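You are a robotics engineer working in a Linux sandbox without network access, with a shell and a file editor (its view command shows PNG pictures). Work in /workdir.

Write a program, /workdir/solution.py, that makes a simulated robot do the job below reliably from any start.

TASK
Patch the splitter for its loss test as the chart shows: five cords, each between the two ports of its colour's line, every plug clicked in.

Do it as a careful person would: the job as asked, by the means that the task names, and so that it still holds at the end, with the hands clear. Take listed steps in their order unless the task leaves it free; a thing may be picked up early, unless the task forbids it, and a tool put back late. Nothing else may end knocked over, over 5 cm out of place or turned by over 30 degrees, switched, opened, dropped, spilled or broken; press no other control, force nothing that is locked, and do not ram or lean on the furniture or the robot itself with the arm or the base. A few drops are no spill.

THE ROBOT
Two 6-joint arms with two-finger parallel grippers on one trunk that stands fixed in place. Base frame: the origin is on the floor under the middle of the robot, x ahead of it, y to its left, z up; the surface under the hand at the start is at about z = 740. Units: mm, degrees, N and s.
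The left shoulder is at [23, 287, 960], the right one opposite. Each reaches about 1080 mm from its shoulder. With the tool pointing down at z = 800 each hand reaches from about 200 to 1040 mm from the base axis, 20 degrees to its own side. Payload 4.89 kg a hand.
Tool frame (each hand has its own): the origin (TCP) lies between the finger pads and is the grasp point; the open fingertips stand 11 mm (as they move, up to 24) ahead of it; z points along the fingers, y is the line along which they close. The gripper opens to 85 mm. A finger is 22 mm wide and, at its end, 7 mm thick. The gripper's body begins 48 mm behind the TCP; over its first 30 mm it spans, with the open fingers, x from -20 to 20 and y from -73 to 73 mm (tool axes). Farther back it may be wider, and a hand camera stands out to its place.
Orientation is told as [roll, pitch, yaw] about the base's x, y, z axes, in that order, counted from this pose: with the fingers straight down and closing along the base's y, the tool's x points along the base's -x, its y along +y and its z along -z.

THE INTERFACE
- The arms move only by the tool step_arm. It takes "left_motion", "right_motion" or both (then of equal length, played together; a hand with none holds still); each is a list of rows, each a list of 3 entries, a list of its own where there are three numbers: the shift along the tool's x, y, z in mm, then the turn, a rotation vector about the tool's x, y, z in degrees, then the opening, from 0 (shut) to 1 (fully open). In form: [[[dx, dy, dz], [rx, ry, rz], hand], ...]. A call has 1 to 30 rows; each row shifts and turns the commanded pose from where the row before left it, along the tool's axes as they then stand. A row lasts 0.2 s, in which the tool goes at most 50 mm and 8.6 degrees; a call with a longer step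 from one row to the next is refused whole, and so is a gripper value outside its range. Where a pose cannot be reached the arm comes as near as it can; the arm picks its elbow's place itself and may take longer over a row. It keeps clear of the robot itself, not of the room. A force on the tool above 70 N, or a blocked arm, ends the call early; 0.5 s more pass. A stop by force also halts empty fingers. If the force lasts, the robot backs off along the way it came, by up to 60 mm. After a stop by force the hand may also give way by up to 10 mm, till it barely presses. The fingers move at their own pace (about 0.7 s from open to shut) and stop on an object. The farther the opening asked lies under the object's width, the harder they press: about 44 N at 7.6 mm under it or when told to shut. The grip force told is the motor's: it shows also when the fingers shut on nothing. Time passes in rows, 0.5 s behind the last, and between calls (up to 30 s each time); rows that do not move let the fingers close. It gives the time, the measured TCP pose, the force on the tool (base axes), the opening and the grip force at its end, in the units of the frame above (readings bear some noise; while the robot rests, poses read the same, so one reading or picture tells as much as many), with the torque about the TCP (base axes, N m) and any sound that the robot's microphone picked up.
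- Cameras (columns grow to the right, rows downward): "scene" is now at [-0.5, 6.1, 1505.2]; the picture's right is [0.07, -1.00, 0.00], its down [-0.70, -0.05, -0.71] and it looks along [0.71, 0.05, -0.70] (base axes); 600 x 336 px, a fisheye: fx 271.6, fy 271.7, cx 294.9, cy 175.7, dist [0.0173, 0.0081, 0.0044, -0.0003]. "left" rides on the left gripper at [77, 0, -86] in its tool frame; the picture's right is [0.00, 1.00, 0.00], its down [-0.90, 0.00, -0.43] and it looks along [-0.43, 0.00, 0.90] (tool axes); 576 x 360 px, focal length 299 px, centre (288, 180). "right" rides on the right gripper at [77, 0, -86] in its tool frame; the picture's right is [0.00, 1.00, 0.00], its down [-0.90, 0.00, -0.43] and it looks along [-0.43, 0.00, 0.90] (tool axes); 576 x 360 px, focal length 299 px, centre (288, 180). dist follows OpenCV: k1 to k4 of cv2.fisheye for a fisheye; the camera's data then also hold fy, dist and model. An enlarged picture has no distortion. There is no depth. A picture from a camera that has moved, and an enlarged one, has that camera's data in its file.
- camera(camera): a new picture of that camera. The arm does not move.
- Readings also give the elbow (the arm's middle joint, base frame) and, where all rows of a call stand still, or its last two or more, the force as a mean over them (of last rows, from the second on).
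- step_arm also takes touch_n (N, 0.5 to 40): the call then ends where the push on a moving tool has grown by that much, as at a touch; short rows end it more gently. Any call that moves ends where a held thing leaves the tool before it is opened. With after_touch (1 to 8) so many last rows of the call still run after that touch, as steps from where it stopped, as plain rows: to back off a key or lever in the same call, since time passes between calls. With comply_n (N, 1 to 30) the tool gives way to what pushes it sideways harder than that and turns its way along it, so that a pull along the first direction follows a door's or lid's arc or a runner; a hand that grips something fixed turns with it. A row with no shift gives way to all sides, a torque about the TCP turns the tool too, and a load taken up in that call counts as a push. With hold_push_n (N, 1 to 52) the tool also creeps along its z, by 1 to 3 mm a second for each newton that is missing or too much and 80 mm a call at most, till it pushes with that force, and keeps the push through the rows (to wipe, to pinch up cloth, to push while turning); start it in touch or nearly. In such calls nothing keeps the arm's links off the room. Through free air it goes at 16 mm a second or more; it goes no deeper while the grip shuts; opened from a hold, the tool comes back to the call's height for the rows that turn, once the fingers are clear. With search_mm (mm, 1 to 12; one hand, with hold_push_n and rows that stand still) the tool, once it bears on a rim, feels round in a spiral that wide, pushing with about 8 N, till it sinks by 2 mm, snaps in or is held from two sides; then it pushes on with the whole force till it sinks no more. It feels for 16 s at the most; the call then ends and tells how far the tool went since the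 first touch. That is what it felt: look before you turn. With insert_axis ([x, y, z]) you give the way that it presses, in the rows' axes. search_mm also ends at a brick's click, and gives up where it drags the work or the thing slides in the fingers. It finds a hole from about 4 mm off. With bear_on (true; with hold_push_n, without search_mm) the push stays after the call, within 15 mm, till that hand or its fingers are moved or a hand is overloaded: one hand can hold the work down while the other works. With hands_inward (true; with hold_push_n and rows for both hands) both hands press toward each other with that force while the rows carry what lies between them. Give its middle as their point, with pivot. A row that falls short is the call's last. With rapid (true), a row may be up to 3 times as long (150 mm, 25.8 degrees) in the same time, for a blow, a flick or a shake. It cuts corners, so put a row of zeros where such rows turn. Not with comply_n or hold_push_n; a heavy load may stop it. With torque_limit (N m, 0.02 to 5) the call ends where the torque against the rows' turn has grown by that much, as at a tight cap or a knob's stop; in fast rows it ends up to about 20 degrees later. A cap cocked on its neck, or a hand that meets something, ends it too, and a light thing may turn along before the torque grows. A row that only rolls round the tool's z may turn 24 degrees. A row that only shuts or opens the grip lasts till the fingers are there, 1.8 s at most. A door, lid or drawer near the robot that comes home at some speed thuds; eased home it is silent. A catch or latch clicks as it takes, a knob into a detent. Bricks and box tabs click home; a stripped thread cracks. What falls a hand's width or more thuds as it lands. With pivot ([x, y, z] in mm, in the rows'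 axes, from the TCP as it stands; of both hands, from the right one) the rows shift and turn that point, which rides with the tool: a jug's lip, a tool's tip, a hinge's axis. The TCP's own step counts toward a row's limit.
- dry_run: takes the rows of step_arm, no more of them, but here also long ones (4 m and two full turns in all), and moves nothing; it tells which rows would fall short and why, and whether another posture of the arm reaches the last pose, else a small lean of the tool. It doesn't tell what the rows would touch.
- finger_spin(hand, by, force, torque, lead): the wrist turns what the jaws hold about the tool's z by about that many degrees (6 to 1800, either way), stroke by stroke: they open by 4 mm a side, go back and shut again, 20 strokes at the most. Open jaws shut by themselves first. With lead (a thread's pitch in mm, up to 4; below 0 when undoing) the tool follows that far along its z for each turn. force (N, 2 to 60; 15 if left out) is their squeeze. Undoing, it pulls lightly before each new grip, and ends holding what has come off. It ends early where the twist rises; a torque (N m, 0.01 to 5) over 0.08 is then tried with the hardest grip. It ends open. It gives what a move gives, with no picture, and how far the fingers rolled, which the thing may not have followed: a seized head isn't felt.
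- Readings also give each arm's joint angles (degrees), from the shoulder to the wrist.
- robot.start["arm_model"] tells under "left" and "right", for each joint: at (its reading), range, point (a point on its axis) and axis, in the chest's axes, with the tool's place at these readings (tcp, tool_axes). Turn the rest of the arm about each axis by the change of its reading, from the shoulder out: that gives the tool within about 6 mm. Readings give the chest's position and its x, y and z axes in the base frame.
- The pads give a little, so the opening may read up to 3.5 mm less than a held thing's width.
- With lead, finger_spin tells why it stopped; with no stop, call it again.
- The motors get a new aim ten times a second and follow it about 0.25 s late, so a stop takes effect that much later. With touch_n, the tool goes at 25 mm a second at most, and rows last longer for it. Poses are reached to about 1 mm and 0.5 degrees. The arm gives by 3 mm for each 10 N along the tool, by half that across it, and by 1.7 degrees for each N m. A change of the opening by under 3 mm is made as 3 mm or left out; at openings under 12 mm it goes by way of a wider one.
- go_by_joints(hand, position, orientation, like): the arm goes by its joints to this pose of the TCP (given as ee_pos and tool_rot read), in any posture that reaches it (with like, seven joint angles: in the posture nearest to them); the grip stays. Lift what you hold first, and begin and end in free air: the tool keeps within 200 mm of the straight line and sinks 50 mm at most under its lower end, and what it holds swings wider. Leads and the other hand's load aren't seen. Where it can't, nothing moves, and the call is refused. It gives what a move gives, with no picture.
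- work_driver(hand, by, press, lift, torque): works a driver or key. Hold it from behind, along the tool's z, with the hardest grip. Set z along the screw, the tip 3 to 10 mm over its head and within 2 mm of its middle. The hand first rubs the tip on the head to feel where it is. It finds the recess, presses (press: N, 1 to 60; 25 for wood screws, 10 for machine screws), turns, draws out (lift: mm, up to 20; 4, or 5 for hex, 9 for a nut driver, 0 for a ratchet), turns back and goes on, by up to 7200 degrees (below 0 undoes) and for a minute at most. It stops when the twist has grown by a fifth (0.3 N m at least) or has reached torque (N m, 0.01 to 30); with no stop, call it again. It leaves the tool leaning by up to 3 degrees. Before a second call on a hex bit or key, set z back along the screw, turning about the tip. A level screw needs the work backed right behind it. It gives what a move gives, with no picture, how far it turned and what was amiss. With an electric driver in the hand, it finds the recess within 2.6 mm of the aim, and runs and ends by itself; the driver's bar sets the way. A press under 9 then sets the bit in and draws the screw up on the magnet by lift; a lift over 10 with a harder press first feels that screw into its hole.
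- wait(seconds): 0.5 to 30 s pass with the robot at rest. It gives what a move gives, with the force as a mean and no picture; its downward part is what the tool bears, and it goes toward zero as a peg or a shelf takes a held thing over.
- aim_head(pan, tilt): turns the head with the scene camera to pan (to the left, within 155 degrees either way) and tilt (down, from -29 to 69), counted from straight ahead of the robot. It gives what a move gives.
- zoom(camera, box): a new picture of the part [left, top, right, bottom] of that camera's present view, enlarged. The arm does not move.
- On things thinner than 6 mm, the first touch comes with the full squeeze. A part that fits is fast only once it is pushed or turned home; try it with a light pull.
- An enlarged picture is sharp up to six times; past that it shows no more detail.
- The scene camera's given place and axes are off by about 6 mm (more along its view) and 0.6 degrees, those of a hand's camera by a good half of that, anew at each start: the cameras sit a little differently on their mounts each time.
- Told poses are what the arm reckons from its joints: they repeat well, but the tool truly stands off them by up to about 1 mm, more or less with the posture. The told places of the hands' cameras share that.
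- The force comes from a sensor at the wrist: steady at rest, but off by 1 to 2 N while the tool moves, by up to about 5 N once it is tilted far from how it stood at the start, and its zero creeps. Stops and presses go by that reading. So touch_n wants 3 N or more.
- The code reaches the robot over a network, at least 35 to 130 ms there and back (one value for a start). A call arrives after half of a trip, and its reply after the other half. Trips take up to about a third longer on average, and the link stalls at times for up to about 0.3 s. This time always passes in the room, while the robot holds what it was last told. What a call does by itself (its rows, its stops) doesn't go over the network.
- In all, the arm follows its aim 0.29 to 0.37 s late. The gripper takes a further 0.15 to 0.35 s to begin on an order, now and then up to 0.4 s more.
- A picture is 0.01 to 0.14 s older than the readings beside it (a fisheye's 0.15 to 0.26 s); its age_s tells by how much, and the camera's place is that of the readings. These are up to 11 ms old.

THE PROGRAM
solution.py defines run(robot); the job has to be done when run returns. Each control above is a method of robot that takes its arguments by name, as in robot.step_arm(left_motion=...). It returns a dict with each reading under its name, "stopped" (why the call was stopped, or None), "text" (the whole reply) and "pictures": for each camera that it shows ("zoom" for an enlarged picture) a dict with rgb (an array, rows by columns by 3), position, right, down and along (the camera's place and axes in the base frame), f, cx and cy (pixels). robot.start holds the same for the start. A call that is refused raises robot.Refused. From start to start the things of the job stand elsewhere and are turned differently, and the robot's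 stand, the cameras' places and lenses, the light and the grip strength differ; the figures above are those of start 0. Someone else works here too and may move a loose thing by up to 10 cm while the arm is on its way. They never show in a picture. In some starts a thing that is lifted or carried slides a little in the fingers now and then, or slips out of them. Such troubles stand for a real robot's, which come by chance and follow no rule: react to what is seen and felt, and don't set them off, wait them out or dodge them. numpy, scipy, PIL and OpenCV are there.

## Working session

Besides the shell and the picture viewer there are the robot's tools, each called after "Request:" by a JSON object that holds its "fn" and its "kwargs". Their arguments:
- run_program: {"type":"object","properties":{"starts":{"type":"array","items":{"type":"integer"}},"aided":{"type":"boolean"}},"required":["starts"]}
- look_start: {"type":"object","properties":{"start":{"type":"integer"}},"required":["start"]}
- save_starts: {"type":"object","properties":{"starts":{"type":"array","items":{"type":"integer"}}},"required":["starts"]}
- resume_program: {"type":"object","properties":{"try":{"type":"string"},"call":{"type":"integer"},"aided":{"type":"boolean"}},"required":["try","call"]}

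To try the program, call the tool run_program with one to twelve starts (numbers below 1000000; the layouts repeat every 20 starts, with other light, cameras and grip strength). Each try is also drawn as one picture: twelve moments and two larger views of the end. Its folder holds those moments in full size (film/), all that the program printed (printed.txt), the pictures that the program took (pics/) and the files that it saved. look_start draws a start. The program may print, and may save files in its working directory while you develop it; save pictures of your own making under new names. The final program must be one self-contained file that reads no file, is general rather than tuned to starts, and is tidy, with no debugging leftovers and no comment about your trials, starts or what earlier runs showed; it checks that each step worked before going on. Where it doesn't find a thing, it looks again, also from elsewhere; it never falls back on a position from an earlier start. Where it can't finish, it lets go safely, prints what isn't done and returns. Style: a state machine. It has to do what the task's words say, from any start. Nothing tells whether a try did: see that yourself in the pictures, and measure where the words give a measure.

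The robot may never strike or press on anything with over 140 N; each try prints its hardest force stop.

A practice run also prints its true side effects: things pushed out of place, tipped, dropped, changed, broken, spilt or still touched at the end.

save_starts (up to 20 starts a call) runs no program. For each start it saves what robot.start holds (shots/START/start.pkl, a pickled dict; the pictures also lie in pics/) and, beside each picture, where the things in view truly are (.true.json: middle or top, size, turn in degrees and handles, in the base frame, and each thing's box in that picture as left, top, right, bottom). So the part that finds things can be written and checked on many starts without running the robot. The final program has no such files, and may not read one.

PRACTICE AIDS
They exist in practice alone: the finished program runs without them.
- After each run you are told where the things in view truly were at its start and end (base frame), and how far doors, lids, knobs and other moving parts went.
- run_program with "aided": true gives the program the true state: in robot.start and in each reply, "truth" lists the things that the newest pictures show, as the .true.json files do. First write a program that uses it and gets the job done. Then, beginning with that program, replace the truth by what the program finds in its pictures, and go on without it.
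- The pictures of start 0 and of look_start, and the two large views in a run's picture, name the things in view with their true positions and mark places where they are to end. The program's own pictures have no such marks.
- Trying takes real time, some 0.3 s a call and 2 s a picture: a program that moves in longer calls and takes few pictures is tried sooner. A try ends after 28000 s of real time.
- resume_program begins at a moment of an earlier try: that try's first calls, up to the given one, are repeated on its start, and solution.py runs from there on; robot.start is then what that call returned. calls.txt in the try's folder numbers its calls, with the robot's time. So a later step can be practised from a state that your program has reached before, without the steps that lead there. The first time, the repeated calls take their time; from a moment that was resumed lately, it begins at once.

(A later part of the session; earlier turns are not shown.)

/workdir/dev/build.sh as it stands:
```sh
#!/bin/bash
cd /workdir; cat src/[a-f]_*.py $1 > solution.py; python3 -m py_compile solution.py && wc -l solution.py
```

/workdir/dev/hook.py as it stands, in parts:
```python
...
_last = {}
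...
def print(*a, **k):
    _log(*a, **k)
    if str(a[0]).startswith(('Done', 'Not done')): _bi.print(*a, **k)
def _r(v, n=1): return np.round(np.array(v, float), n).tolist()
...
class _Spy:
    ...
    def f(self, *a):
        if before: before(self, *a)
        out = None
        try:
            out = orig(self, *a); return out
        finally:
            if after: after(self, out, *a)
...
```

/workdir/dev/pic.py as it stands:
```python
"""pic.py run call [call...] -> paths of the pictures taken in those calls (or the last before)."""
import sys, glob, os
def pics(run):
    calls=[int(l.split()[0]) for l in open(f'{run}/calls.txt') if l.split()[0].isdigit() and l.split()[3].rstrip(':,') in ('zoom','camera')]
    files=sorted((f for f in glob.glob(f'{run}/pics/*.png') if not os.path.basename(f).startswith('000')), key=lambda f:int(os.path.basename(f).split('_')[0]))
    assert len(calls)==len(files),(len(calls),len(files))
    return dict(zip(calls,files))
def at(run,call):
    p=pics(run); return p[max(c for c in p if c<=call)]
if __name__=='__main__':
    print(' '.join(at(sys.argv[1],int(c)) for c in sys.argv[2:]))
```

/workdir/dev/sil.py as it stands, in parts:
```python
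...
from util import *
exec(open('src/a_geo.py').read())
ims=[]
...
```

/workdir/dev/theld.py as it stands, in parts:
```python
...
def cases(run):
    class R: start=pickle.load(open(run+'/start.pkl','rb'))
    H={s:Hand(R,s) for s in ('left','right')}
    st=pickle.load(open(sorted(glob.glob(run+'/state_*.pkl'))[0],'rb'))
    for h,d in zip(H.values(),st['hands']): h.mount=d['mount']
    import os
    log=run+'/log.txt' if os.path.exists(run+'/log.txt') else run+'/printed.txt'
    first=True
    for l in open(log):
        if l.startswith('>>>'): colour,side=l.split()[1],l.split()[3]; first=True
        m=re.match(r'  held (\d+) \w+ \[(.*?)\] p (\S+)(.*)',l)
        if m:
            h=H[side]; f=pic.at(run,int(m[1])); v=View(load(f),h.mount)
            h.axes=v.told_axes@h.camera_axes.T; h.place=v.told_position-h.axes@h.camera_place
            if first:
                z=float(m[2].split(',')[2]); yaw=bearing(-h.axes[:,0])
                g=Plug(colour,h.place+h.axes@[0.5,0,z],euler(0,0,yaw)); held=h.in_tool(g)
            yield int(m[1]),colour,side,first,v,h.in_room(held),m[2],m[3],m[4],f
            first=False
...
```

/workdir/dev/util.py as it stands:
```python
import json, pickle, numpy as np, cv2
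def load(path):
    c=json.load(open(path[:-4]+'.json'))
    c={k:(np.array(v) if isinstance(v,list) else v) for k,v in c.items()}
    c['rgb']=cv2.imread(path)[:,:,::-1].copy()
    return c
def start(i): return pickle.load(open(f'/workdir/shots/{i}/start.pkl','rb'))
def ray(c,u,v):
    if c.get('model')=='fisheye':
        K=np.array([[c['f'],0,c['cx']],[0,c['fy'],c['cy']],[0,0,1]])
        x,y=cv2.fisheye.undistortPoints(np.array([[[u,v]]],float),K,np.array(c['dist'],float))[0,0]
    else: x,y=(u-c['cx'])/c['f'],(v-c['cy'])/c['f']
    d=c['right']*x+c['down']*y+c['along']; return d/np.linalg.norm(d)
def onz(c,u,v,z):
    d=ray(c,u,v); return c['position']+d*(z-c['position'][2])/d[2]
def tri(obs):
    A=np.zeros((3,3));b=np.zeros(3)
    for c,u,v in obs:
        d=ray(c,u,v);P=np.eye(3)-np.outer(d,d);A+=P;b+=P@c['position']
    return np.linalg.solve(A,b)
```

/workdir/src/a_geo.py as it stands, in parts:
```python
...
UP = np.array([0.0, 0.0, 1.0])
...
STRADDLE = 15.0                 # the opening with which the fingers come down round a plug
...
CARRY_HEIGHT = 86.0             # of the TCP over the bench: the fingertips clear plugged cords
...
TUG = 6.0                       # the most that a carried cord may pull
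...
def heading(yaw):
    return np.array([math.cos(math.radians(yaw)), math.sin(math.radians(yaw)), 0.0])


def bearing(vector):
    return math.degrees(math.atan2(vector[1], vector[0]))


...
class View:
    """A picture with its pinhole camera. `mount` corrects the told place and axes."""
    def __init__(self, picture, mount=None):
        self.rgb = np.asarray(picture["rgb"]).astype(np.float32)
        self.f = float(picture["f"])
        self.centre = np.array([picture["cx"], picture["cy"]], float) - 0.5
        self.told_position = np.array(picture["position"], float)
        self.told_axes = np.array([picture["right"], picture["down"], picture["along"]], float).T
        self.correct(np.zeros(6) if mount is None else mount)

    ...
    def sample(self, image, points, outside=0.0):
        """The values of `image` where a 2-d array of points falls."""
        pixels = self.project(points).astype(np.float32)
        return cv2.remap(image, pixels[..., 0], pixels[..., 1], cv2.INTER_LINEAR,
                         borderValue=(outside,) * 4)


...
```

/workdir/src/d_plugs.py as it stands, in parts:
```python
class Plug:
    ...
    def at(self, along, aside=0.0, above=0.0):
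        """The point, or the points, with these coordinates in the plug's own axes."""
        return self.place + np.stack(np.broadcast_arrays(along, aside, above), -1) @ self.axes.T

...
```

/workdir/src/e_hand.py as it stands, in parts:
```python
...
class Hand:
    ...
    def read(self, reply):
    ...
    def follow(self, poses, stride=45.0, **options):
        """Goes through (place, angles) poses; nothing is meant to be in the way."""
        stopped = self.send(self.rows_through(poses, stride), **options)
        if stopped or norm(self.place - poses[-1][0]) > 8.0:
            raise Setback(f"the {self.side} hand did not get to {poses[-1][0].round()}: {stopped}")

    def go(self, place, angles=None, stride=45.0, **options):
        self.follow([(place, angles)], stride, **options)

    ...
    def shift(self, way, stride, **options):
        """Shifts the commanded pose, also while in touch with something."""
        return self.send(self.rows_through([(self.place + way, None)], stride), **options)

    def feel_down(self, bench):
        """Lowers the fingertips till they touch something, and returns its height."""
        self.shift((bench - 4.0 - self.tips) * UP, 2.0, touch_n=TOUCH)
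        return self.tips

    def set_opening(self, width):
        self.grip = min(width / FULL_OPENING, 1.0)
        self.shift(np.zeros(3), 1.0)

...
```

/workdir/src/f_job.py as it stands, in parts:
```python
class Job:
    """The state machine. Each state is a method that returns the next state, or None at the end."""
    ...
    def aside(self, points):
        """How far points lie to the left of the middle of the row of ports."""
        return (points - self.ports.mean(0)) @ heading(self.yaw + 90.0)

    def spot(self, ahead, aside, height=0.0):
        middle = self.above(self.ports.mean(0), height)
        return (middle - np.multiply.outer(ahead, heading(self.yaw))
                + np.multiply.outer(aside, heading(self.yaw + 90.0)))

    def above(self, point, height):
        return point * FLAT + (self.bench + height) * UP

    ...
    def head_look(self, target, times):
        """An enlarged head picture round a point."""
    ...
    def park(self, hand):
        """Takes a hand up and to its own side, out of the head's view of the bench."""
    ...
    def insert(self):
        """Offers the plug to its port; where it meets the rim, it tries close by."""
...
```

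View /workdir/v/a.png

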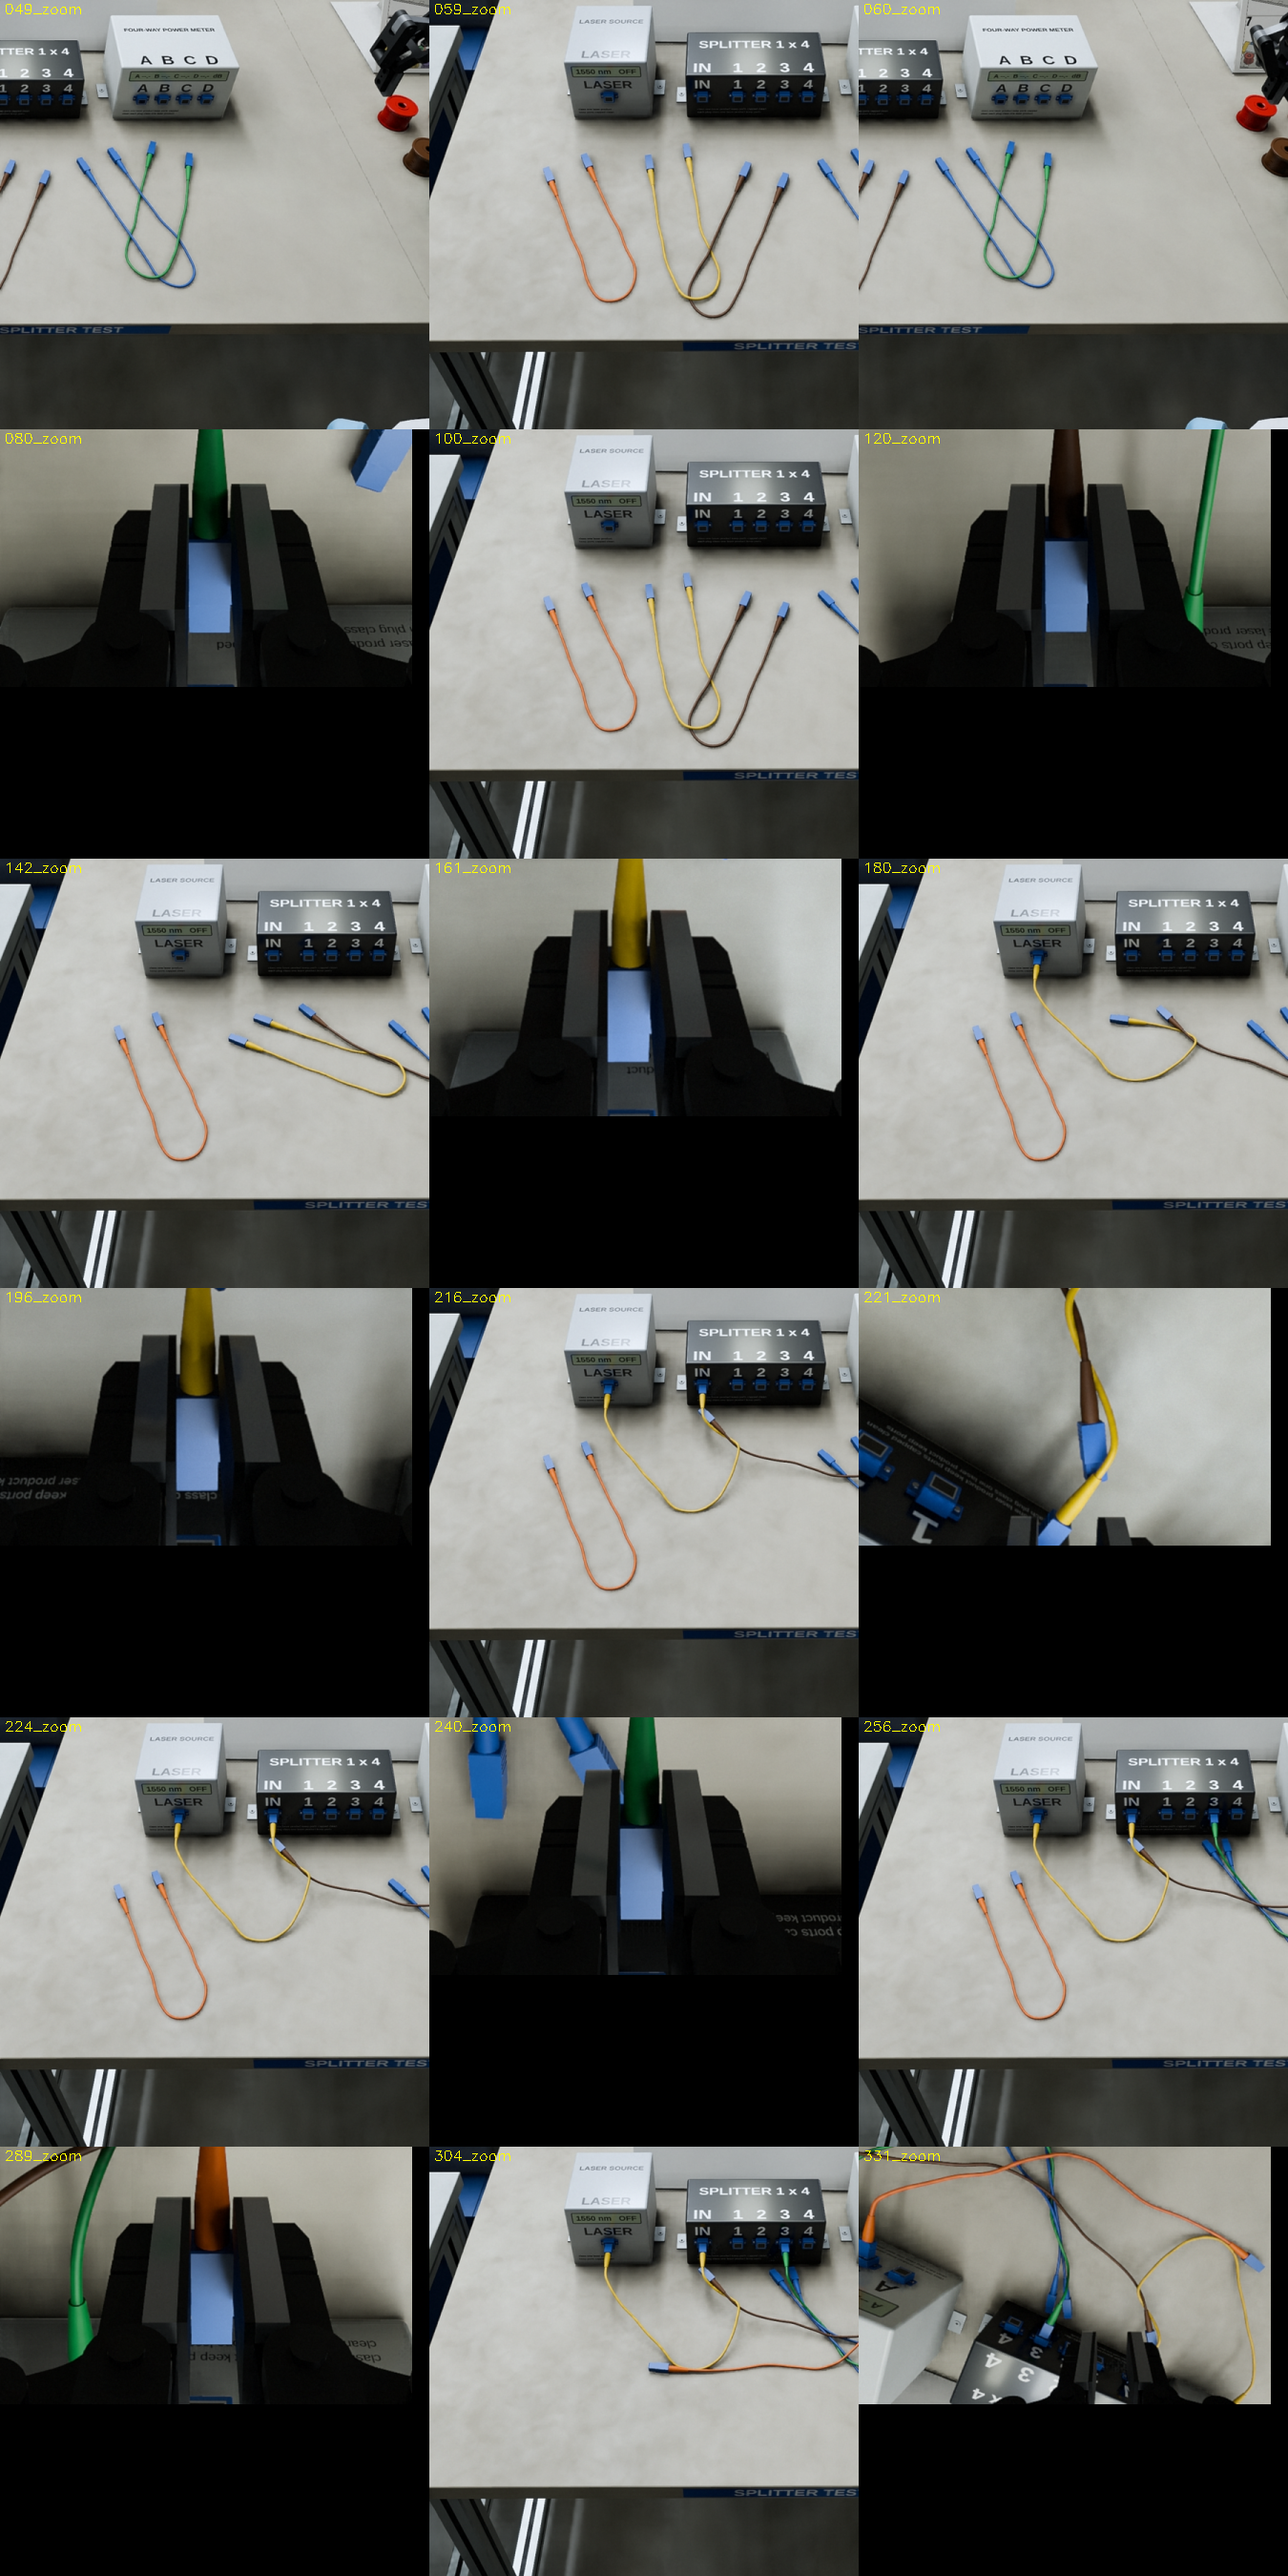

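```bash
cd /workdir && cat > dev/top.py <<'EOF'
"""top.py out scale run:call ... : bird's-eye mosaics of the head's two bench pictures after these calls."""
import sys,glob,pickle; sys.path.insert(0,'dev')
from util import *
import pic
exec(open('src/a_geo.py').read())
def top(run,call,s,box=(-330,40,-440,440)):
    st=pickle.load(open(sorted(glob.glob(run+'/state_*.pkl'))[0],'rb'))
    P=pic.pics(run); mid=st['ports'].mean(0)
    fs=[f for c,f in sorted(P.items()) if c>call and abs(json.load(open(f[:-4]+'.json'))['position'][2]-1505)<60 and 'zoom' in f][:2]
    a,b=np.meshgrid(np.arange(box[1],box[0],-1/s),np.arange(box[3],box[2],-1/s),indexing='ij')
    pts=np.stack([mid[0]+a,mid[1]+b,0*a+742],-1)
    ims=[View(load(f)) for f in fs]; ims=[v.sample(v.rgb,pts,-1000) for v in ims]
    im=np.where((ims[0].min(2,keepdims=True)>=0)&((b[...,None]>30)|(ims[1].min(2,keepdims=True)<0)),ims[0],ims[1]).clip(0,255)
    im=(im/np.percentile(im,90)*215).clip(0,255).astype(np.uint8)[...,::-1].copy()
    cv2.putText(im,f'{run[-2:]}:{call}',(4,16),0,0.5,(0,0,255),2)
    return im
if __name__=='__main__':
    cols=int(sys.argv[1]); s=float(sys.argv[2]); ims=[]
    for a in sys.argv[3:]:
        run,calls=a.split(':'); run=glob.glob(f'runs/{run.replace("_","_start")}')[0]
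        if calls=='all': calls=','.join(str(int(f[-8:-4])) for f in sorted(glob.glob(run+'/state_*.pkl')))
        for c in calls.split(','):
            try: ims.append(top(run,int(c),s))
            except IndexError: pass
    while len(ims)%cols: ims.append(0*ims[0])
    cv2.imwrite('v/a.png',np.vstack([np.hstack(ims[i:i+cols]) for i in range(0,len(ims),cols)]))
EOF
python3 dev/top.py 2 0.85 016_43:47 016_45:47 016_46:47 016_47:47 016_48:47 016_49:47 016_50:47 016_51:47
```

```text
(no output)
```

View /workdir/v/a.png

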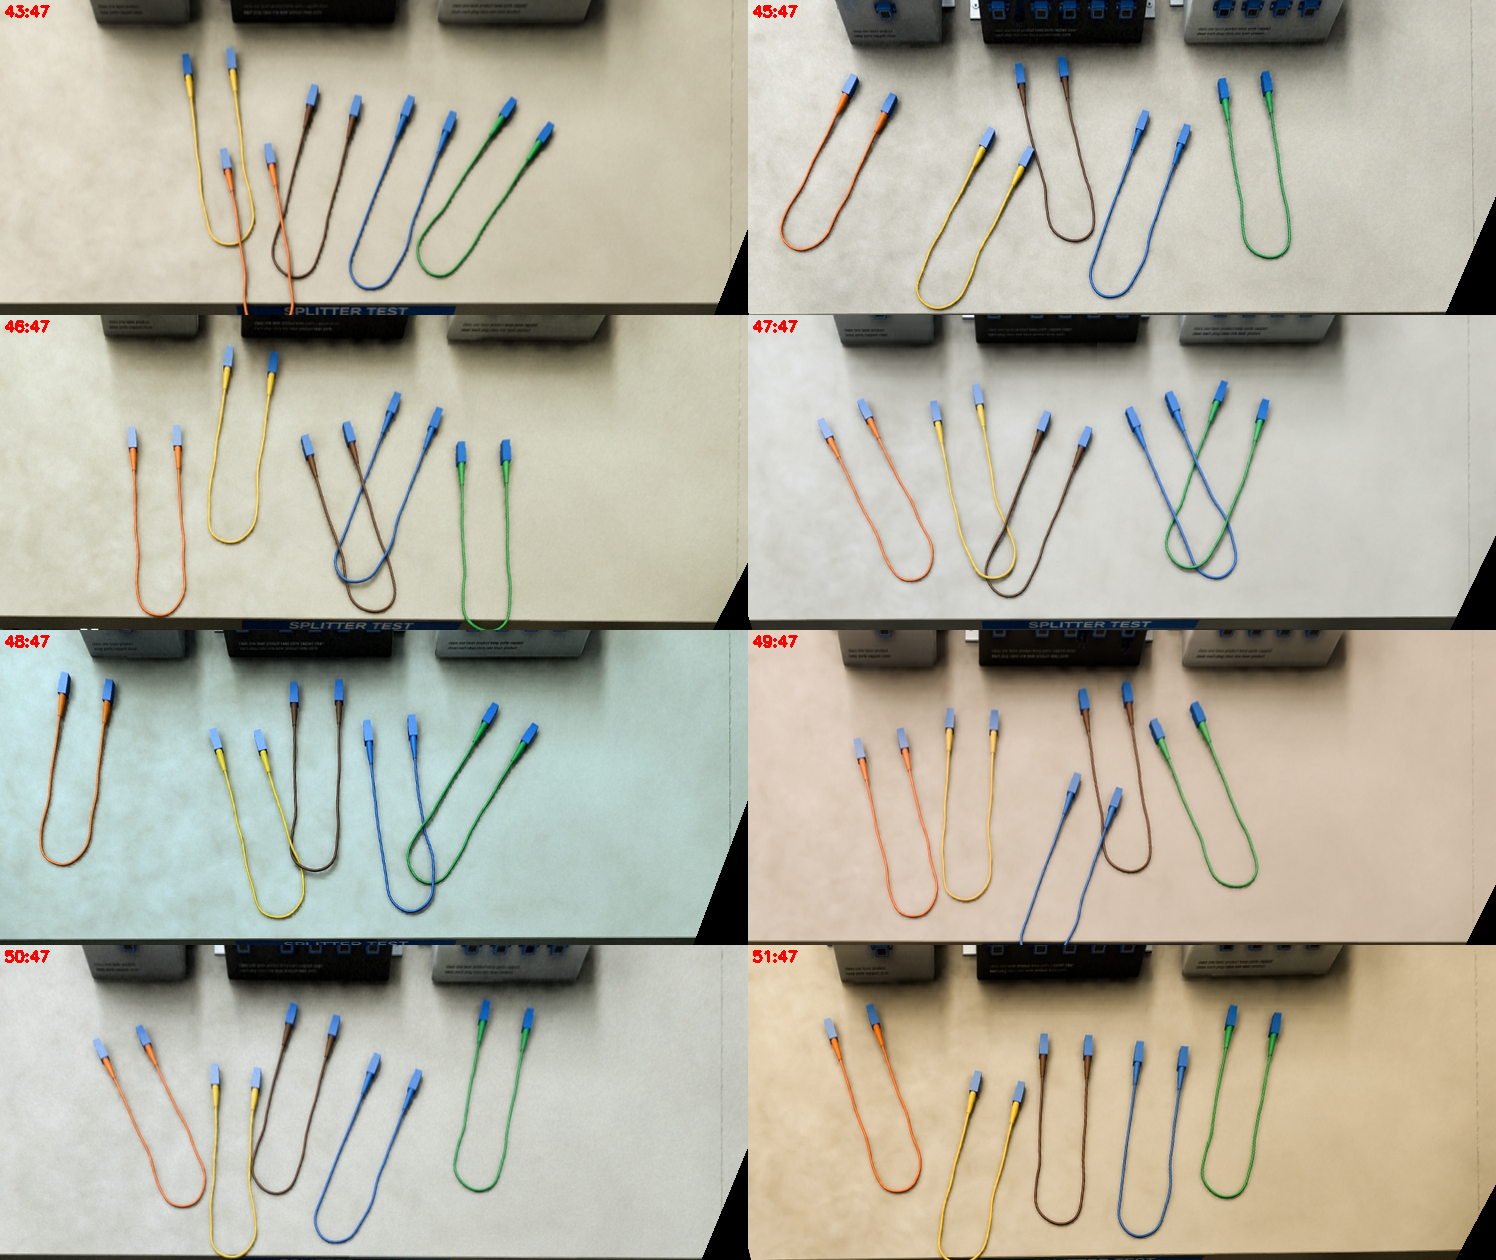

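```bash
cd /workdir && python3 dev/top.py 3 0.62 016_48:80,113,131,160,181,225,255,309,333,365,398,420,440,474,508; python3 -c "import mujoco" 2>&1 | tail -1; pip list 2>/dev/null | wc -l
```

```text
0
```

View /workdir/v/a.png

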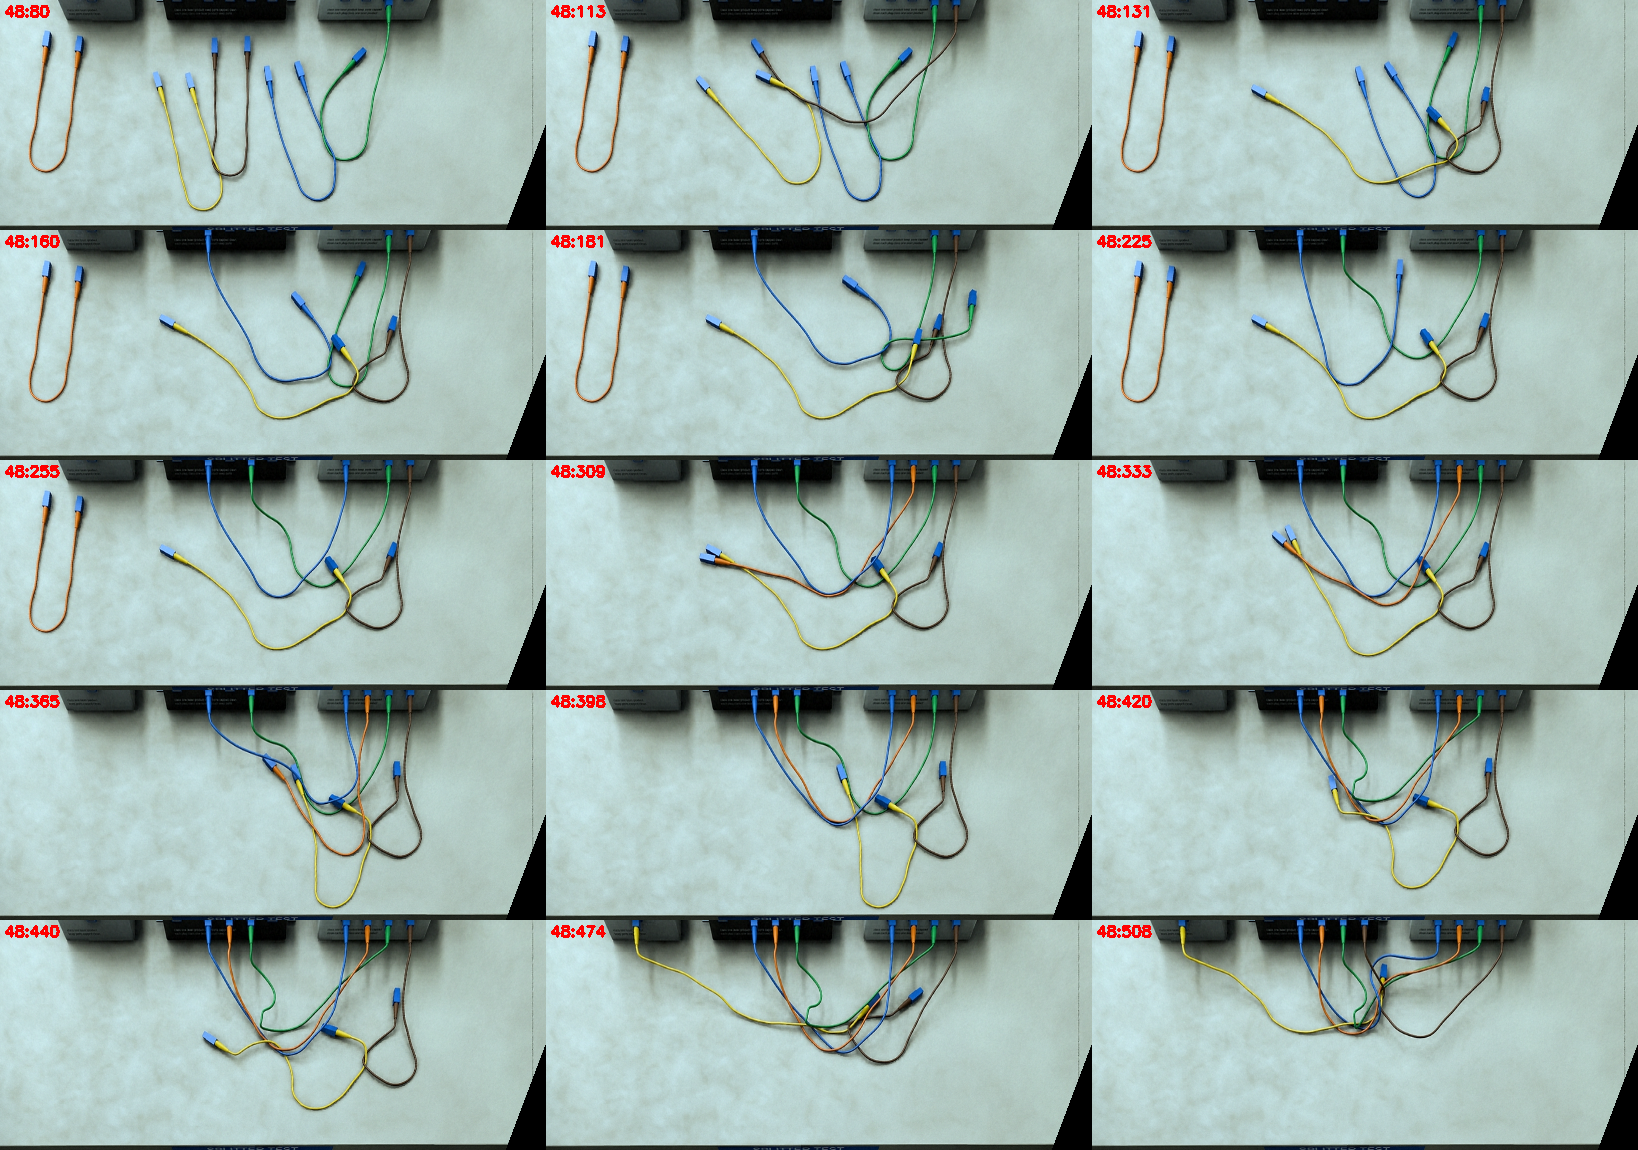

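```bash
cd /workdir && cat > dev/exp2.py <<'EOF'

# experiment: lift whole cords out and lay them down at the right
_ORDER = [('green', (500, 280), (720, -60)), ('blue', (400, 270), (620, -30)), ('brown', (200, 250), (620, 250))]
def _ra(self, r, a, h): return self.spot(a, self.aside(self.ports[0]) - r, h)
def _snap(self, name, target, times=2.6):
    v = self.head_look(target, times)
    cv2.imwrite(f'x_{_last["n"]:03d}_{name}.png', v.rgb[..., ::-1].astype(np.uint8))
def _choose(self):
    if not _ORDER: return self.finish
    plugs = [p for p in self.loose if p.colour == _ORDER[0][0]]
    self.plug = min(plugs, key=lambda p: self.aside(p.place))
    self.port = self.chart[self.plug.colour][1]; self.hand = self.hands[1]
    return self.inspect
def _lift(self):
    hand = self.hand
    colour, A, B = _ORDER.pop(0)
    over = self.plug.at(-90.0)
    ang = (hand.angles[0], 0, 0)
    hand.go(self.above(hand.place, 70), ang, 15.0)
    for h in (200, 300, 400, 490):
        hand.go(self.above(over, h), ang, 15.0, touch_n=TUG); print('   F', h, _r(hand.force, 2))
        _snap(self, f'{colour}{h}', self.above(over, 170))
    a, b = _ra(self, *A, 0), _ra(self, *B, 0)
    yaw = bearing(b - a); ang = (yaw, 0, 0)
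    hand.go(self.above(a + 60 * heading(yaw), 490), ang, 15.0)
    _snap(self, f'{colour}hang', self.above(a, 170))
    hand.go(self.above(a + 70 * heading(yaw), 410), ang, 15.0)
    _snap(self, f'{colour}touch', self.above(a, 170))
    hand.follow([(self.above(a + 200 * heading(yaw), 280), ang), (self.above(b, CARRY_HEIGHT), ang)], 15.0)
    hand.shift(min(self.bench + 12.0 - hand.tips, 0.0) * UP, 10.0, touch_n=TUG)
    hand.feel_down(hand.bench); hand.shift(1.0 * UP, 2.0); hand.set_opening(STRADDLE)
    self.park(hand)
    _snap(self, f'{colour}laid', _ra(self, 400, 150, 0))
    return self.look
Job.choose = _choose; Job.carry = _lift; Job.move_aside = _lift
Job.search = lambda self: self.choose
_RESUME = '/workdir/runs/016_start47/state_0048.pkl'; _BASE = 48
EOF
cat dev/hook.py dev/exp2.py > /tmp/h.py; dev/build.sh /tmp/h.py
```

```text
1680 solution.py
```

Request:
{"fn": "resume_program", "kwargs": {"try": "016_start47", "call": 48, "aided": true}}

```text
start 47: the program crashed; ended at 61 s after 1 calls; force stops 0; side effects: none; picture: runs/017_start47/film.png
truly, at the start (base frame, mm): yellow test cord middle [506.0, 40.0, 743.0]; yellow cord plug middle [609.0, 90.0, 744.0], turned -79.0 degrees; yellow cord plug middle [629.0, 40.0, 744.0], turned -80.0 degrees; blue test cord middle [504.0, -214.0, 743.0]; blue cord plug middle [602.0, -145.0, 744.0], turned -67.0 degrees; blue cord plug middle [620.0, -191.0, 745.0], turned -69.0 degrees; orange test cord middle [500.0, 145.0, 742.0]; orange cord plug middle [591.0, 217.0, 744.0], turned -64.0 degrees; orange cord plug middle [613.0, 170.0, 744.0], turned -64.0 degrees; green test cord middle [514.0, -227.0, 743.0]; green cord plug middle [632.0, -240.0, 744.0], turned -111.0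 degrees; green cord plug middle [610.0, -291.0, 744.0], turned -105.0 degrees; brown test cord middle [483.0, -13.0, 743.0]; brown cord plug middle [598.0, -31.0, 744.0], turned -111.0 degrees; brown cord plug middle [579.0, -79.0, 744.0], turned -112.0 degrees; red sample bobbin middle [700.0, -625.0, 758.0], turned 180.0 degrees
truly, at the end (base frame, mm): yellow test cord middle [506.0, 40.0, 743.0]; yellow cord plug middle [609.0, 90.0, 744.0], turned -79.0 degrees; yellow cord plug middle [629.0, 40.0, 744.0], turned -80.0 degrees; blue test cord middle [504.0, -214.0, 743.0]; blue cord plug middle [602.0, -145.0, 744.0], turned -67.0 degrees; blue cord plug middle [620.0, -191.0, 745.0], turned -69.0 degrees; orange test cord middle [500.0, 145.0, 742.0]; orange cord plug middle [591.0, 217.0, 744.0], turned -64.0 degrees; orange cord plug middle [613.0, 170.0, 744.0], turned -64.0 degrees; green test cord middle [514.0, -227.0, 743.0]; green cord plug middle [632.0, -240.0, 744.0], turned -111.0 degrees; green cord plug middle [610.0, -291.0, 744.0], turned -105.0 degrees; brown test cord middle [483.0, -13.0, 743.0]; brown cord plug middle [598.0, -31.0, 744.0], turned -111.0 degrees; brown cord plug middle [579.0, -79.0, 744.0], turned -112.0 degrees; teal sample bobbin middle [530.0, -625.0, 758.0], turned 180.0 degrees
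Traceback (most recent call last):
  File "solution.py", line 1642, in run
    job.run()
    ~~~~~~~^^
  File "solution.py", line 865, in run
    state = state()
  File "solution.py", line 1585, in f
    if before: before(self, *a)
               ~~~~~~^^^^^^^^^^
  File "solution.py", line 1597, in _save
    _pk.dump(d, open(f"state_{_last['n']:04d}.pkl", 'wb'))
                              ~~~~~^^^^^
KeyError: 'n'
```

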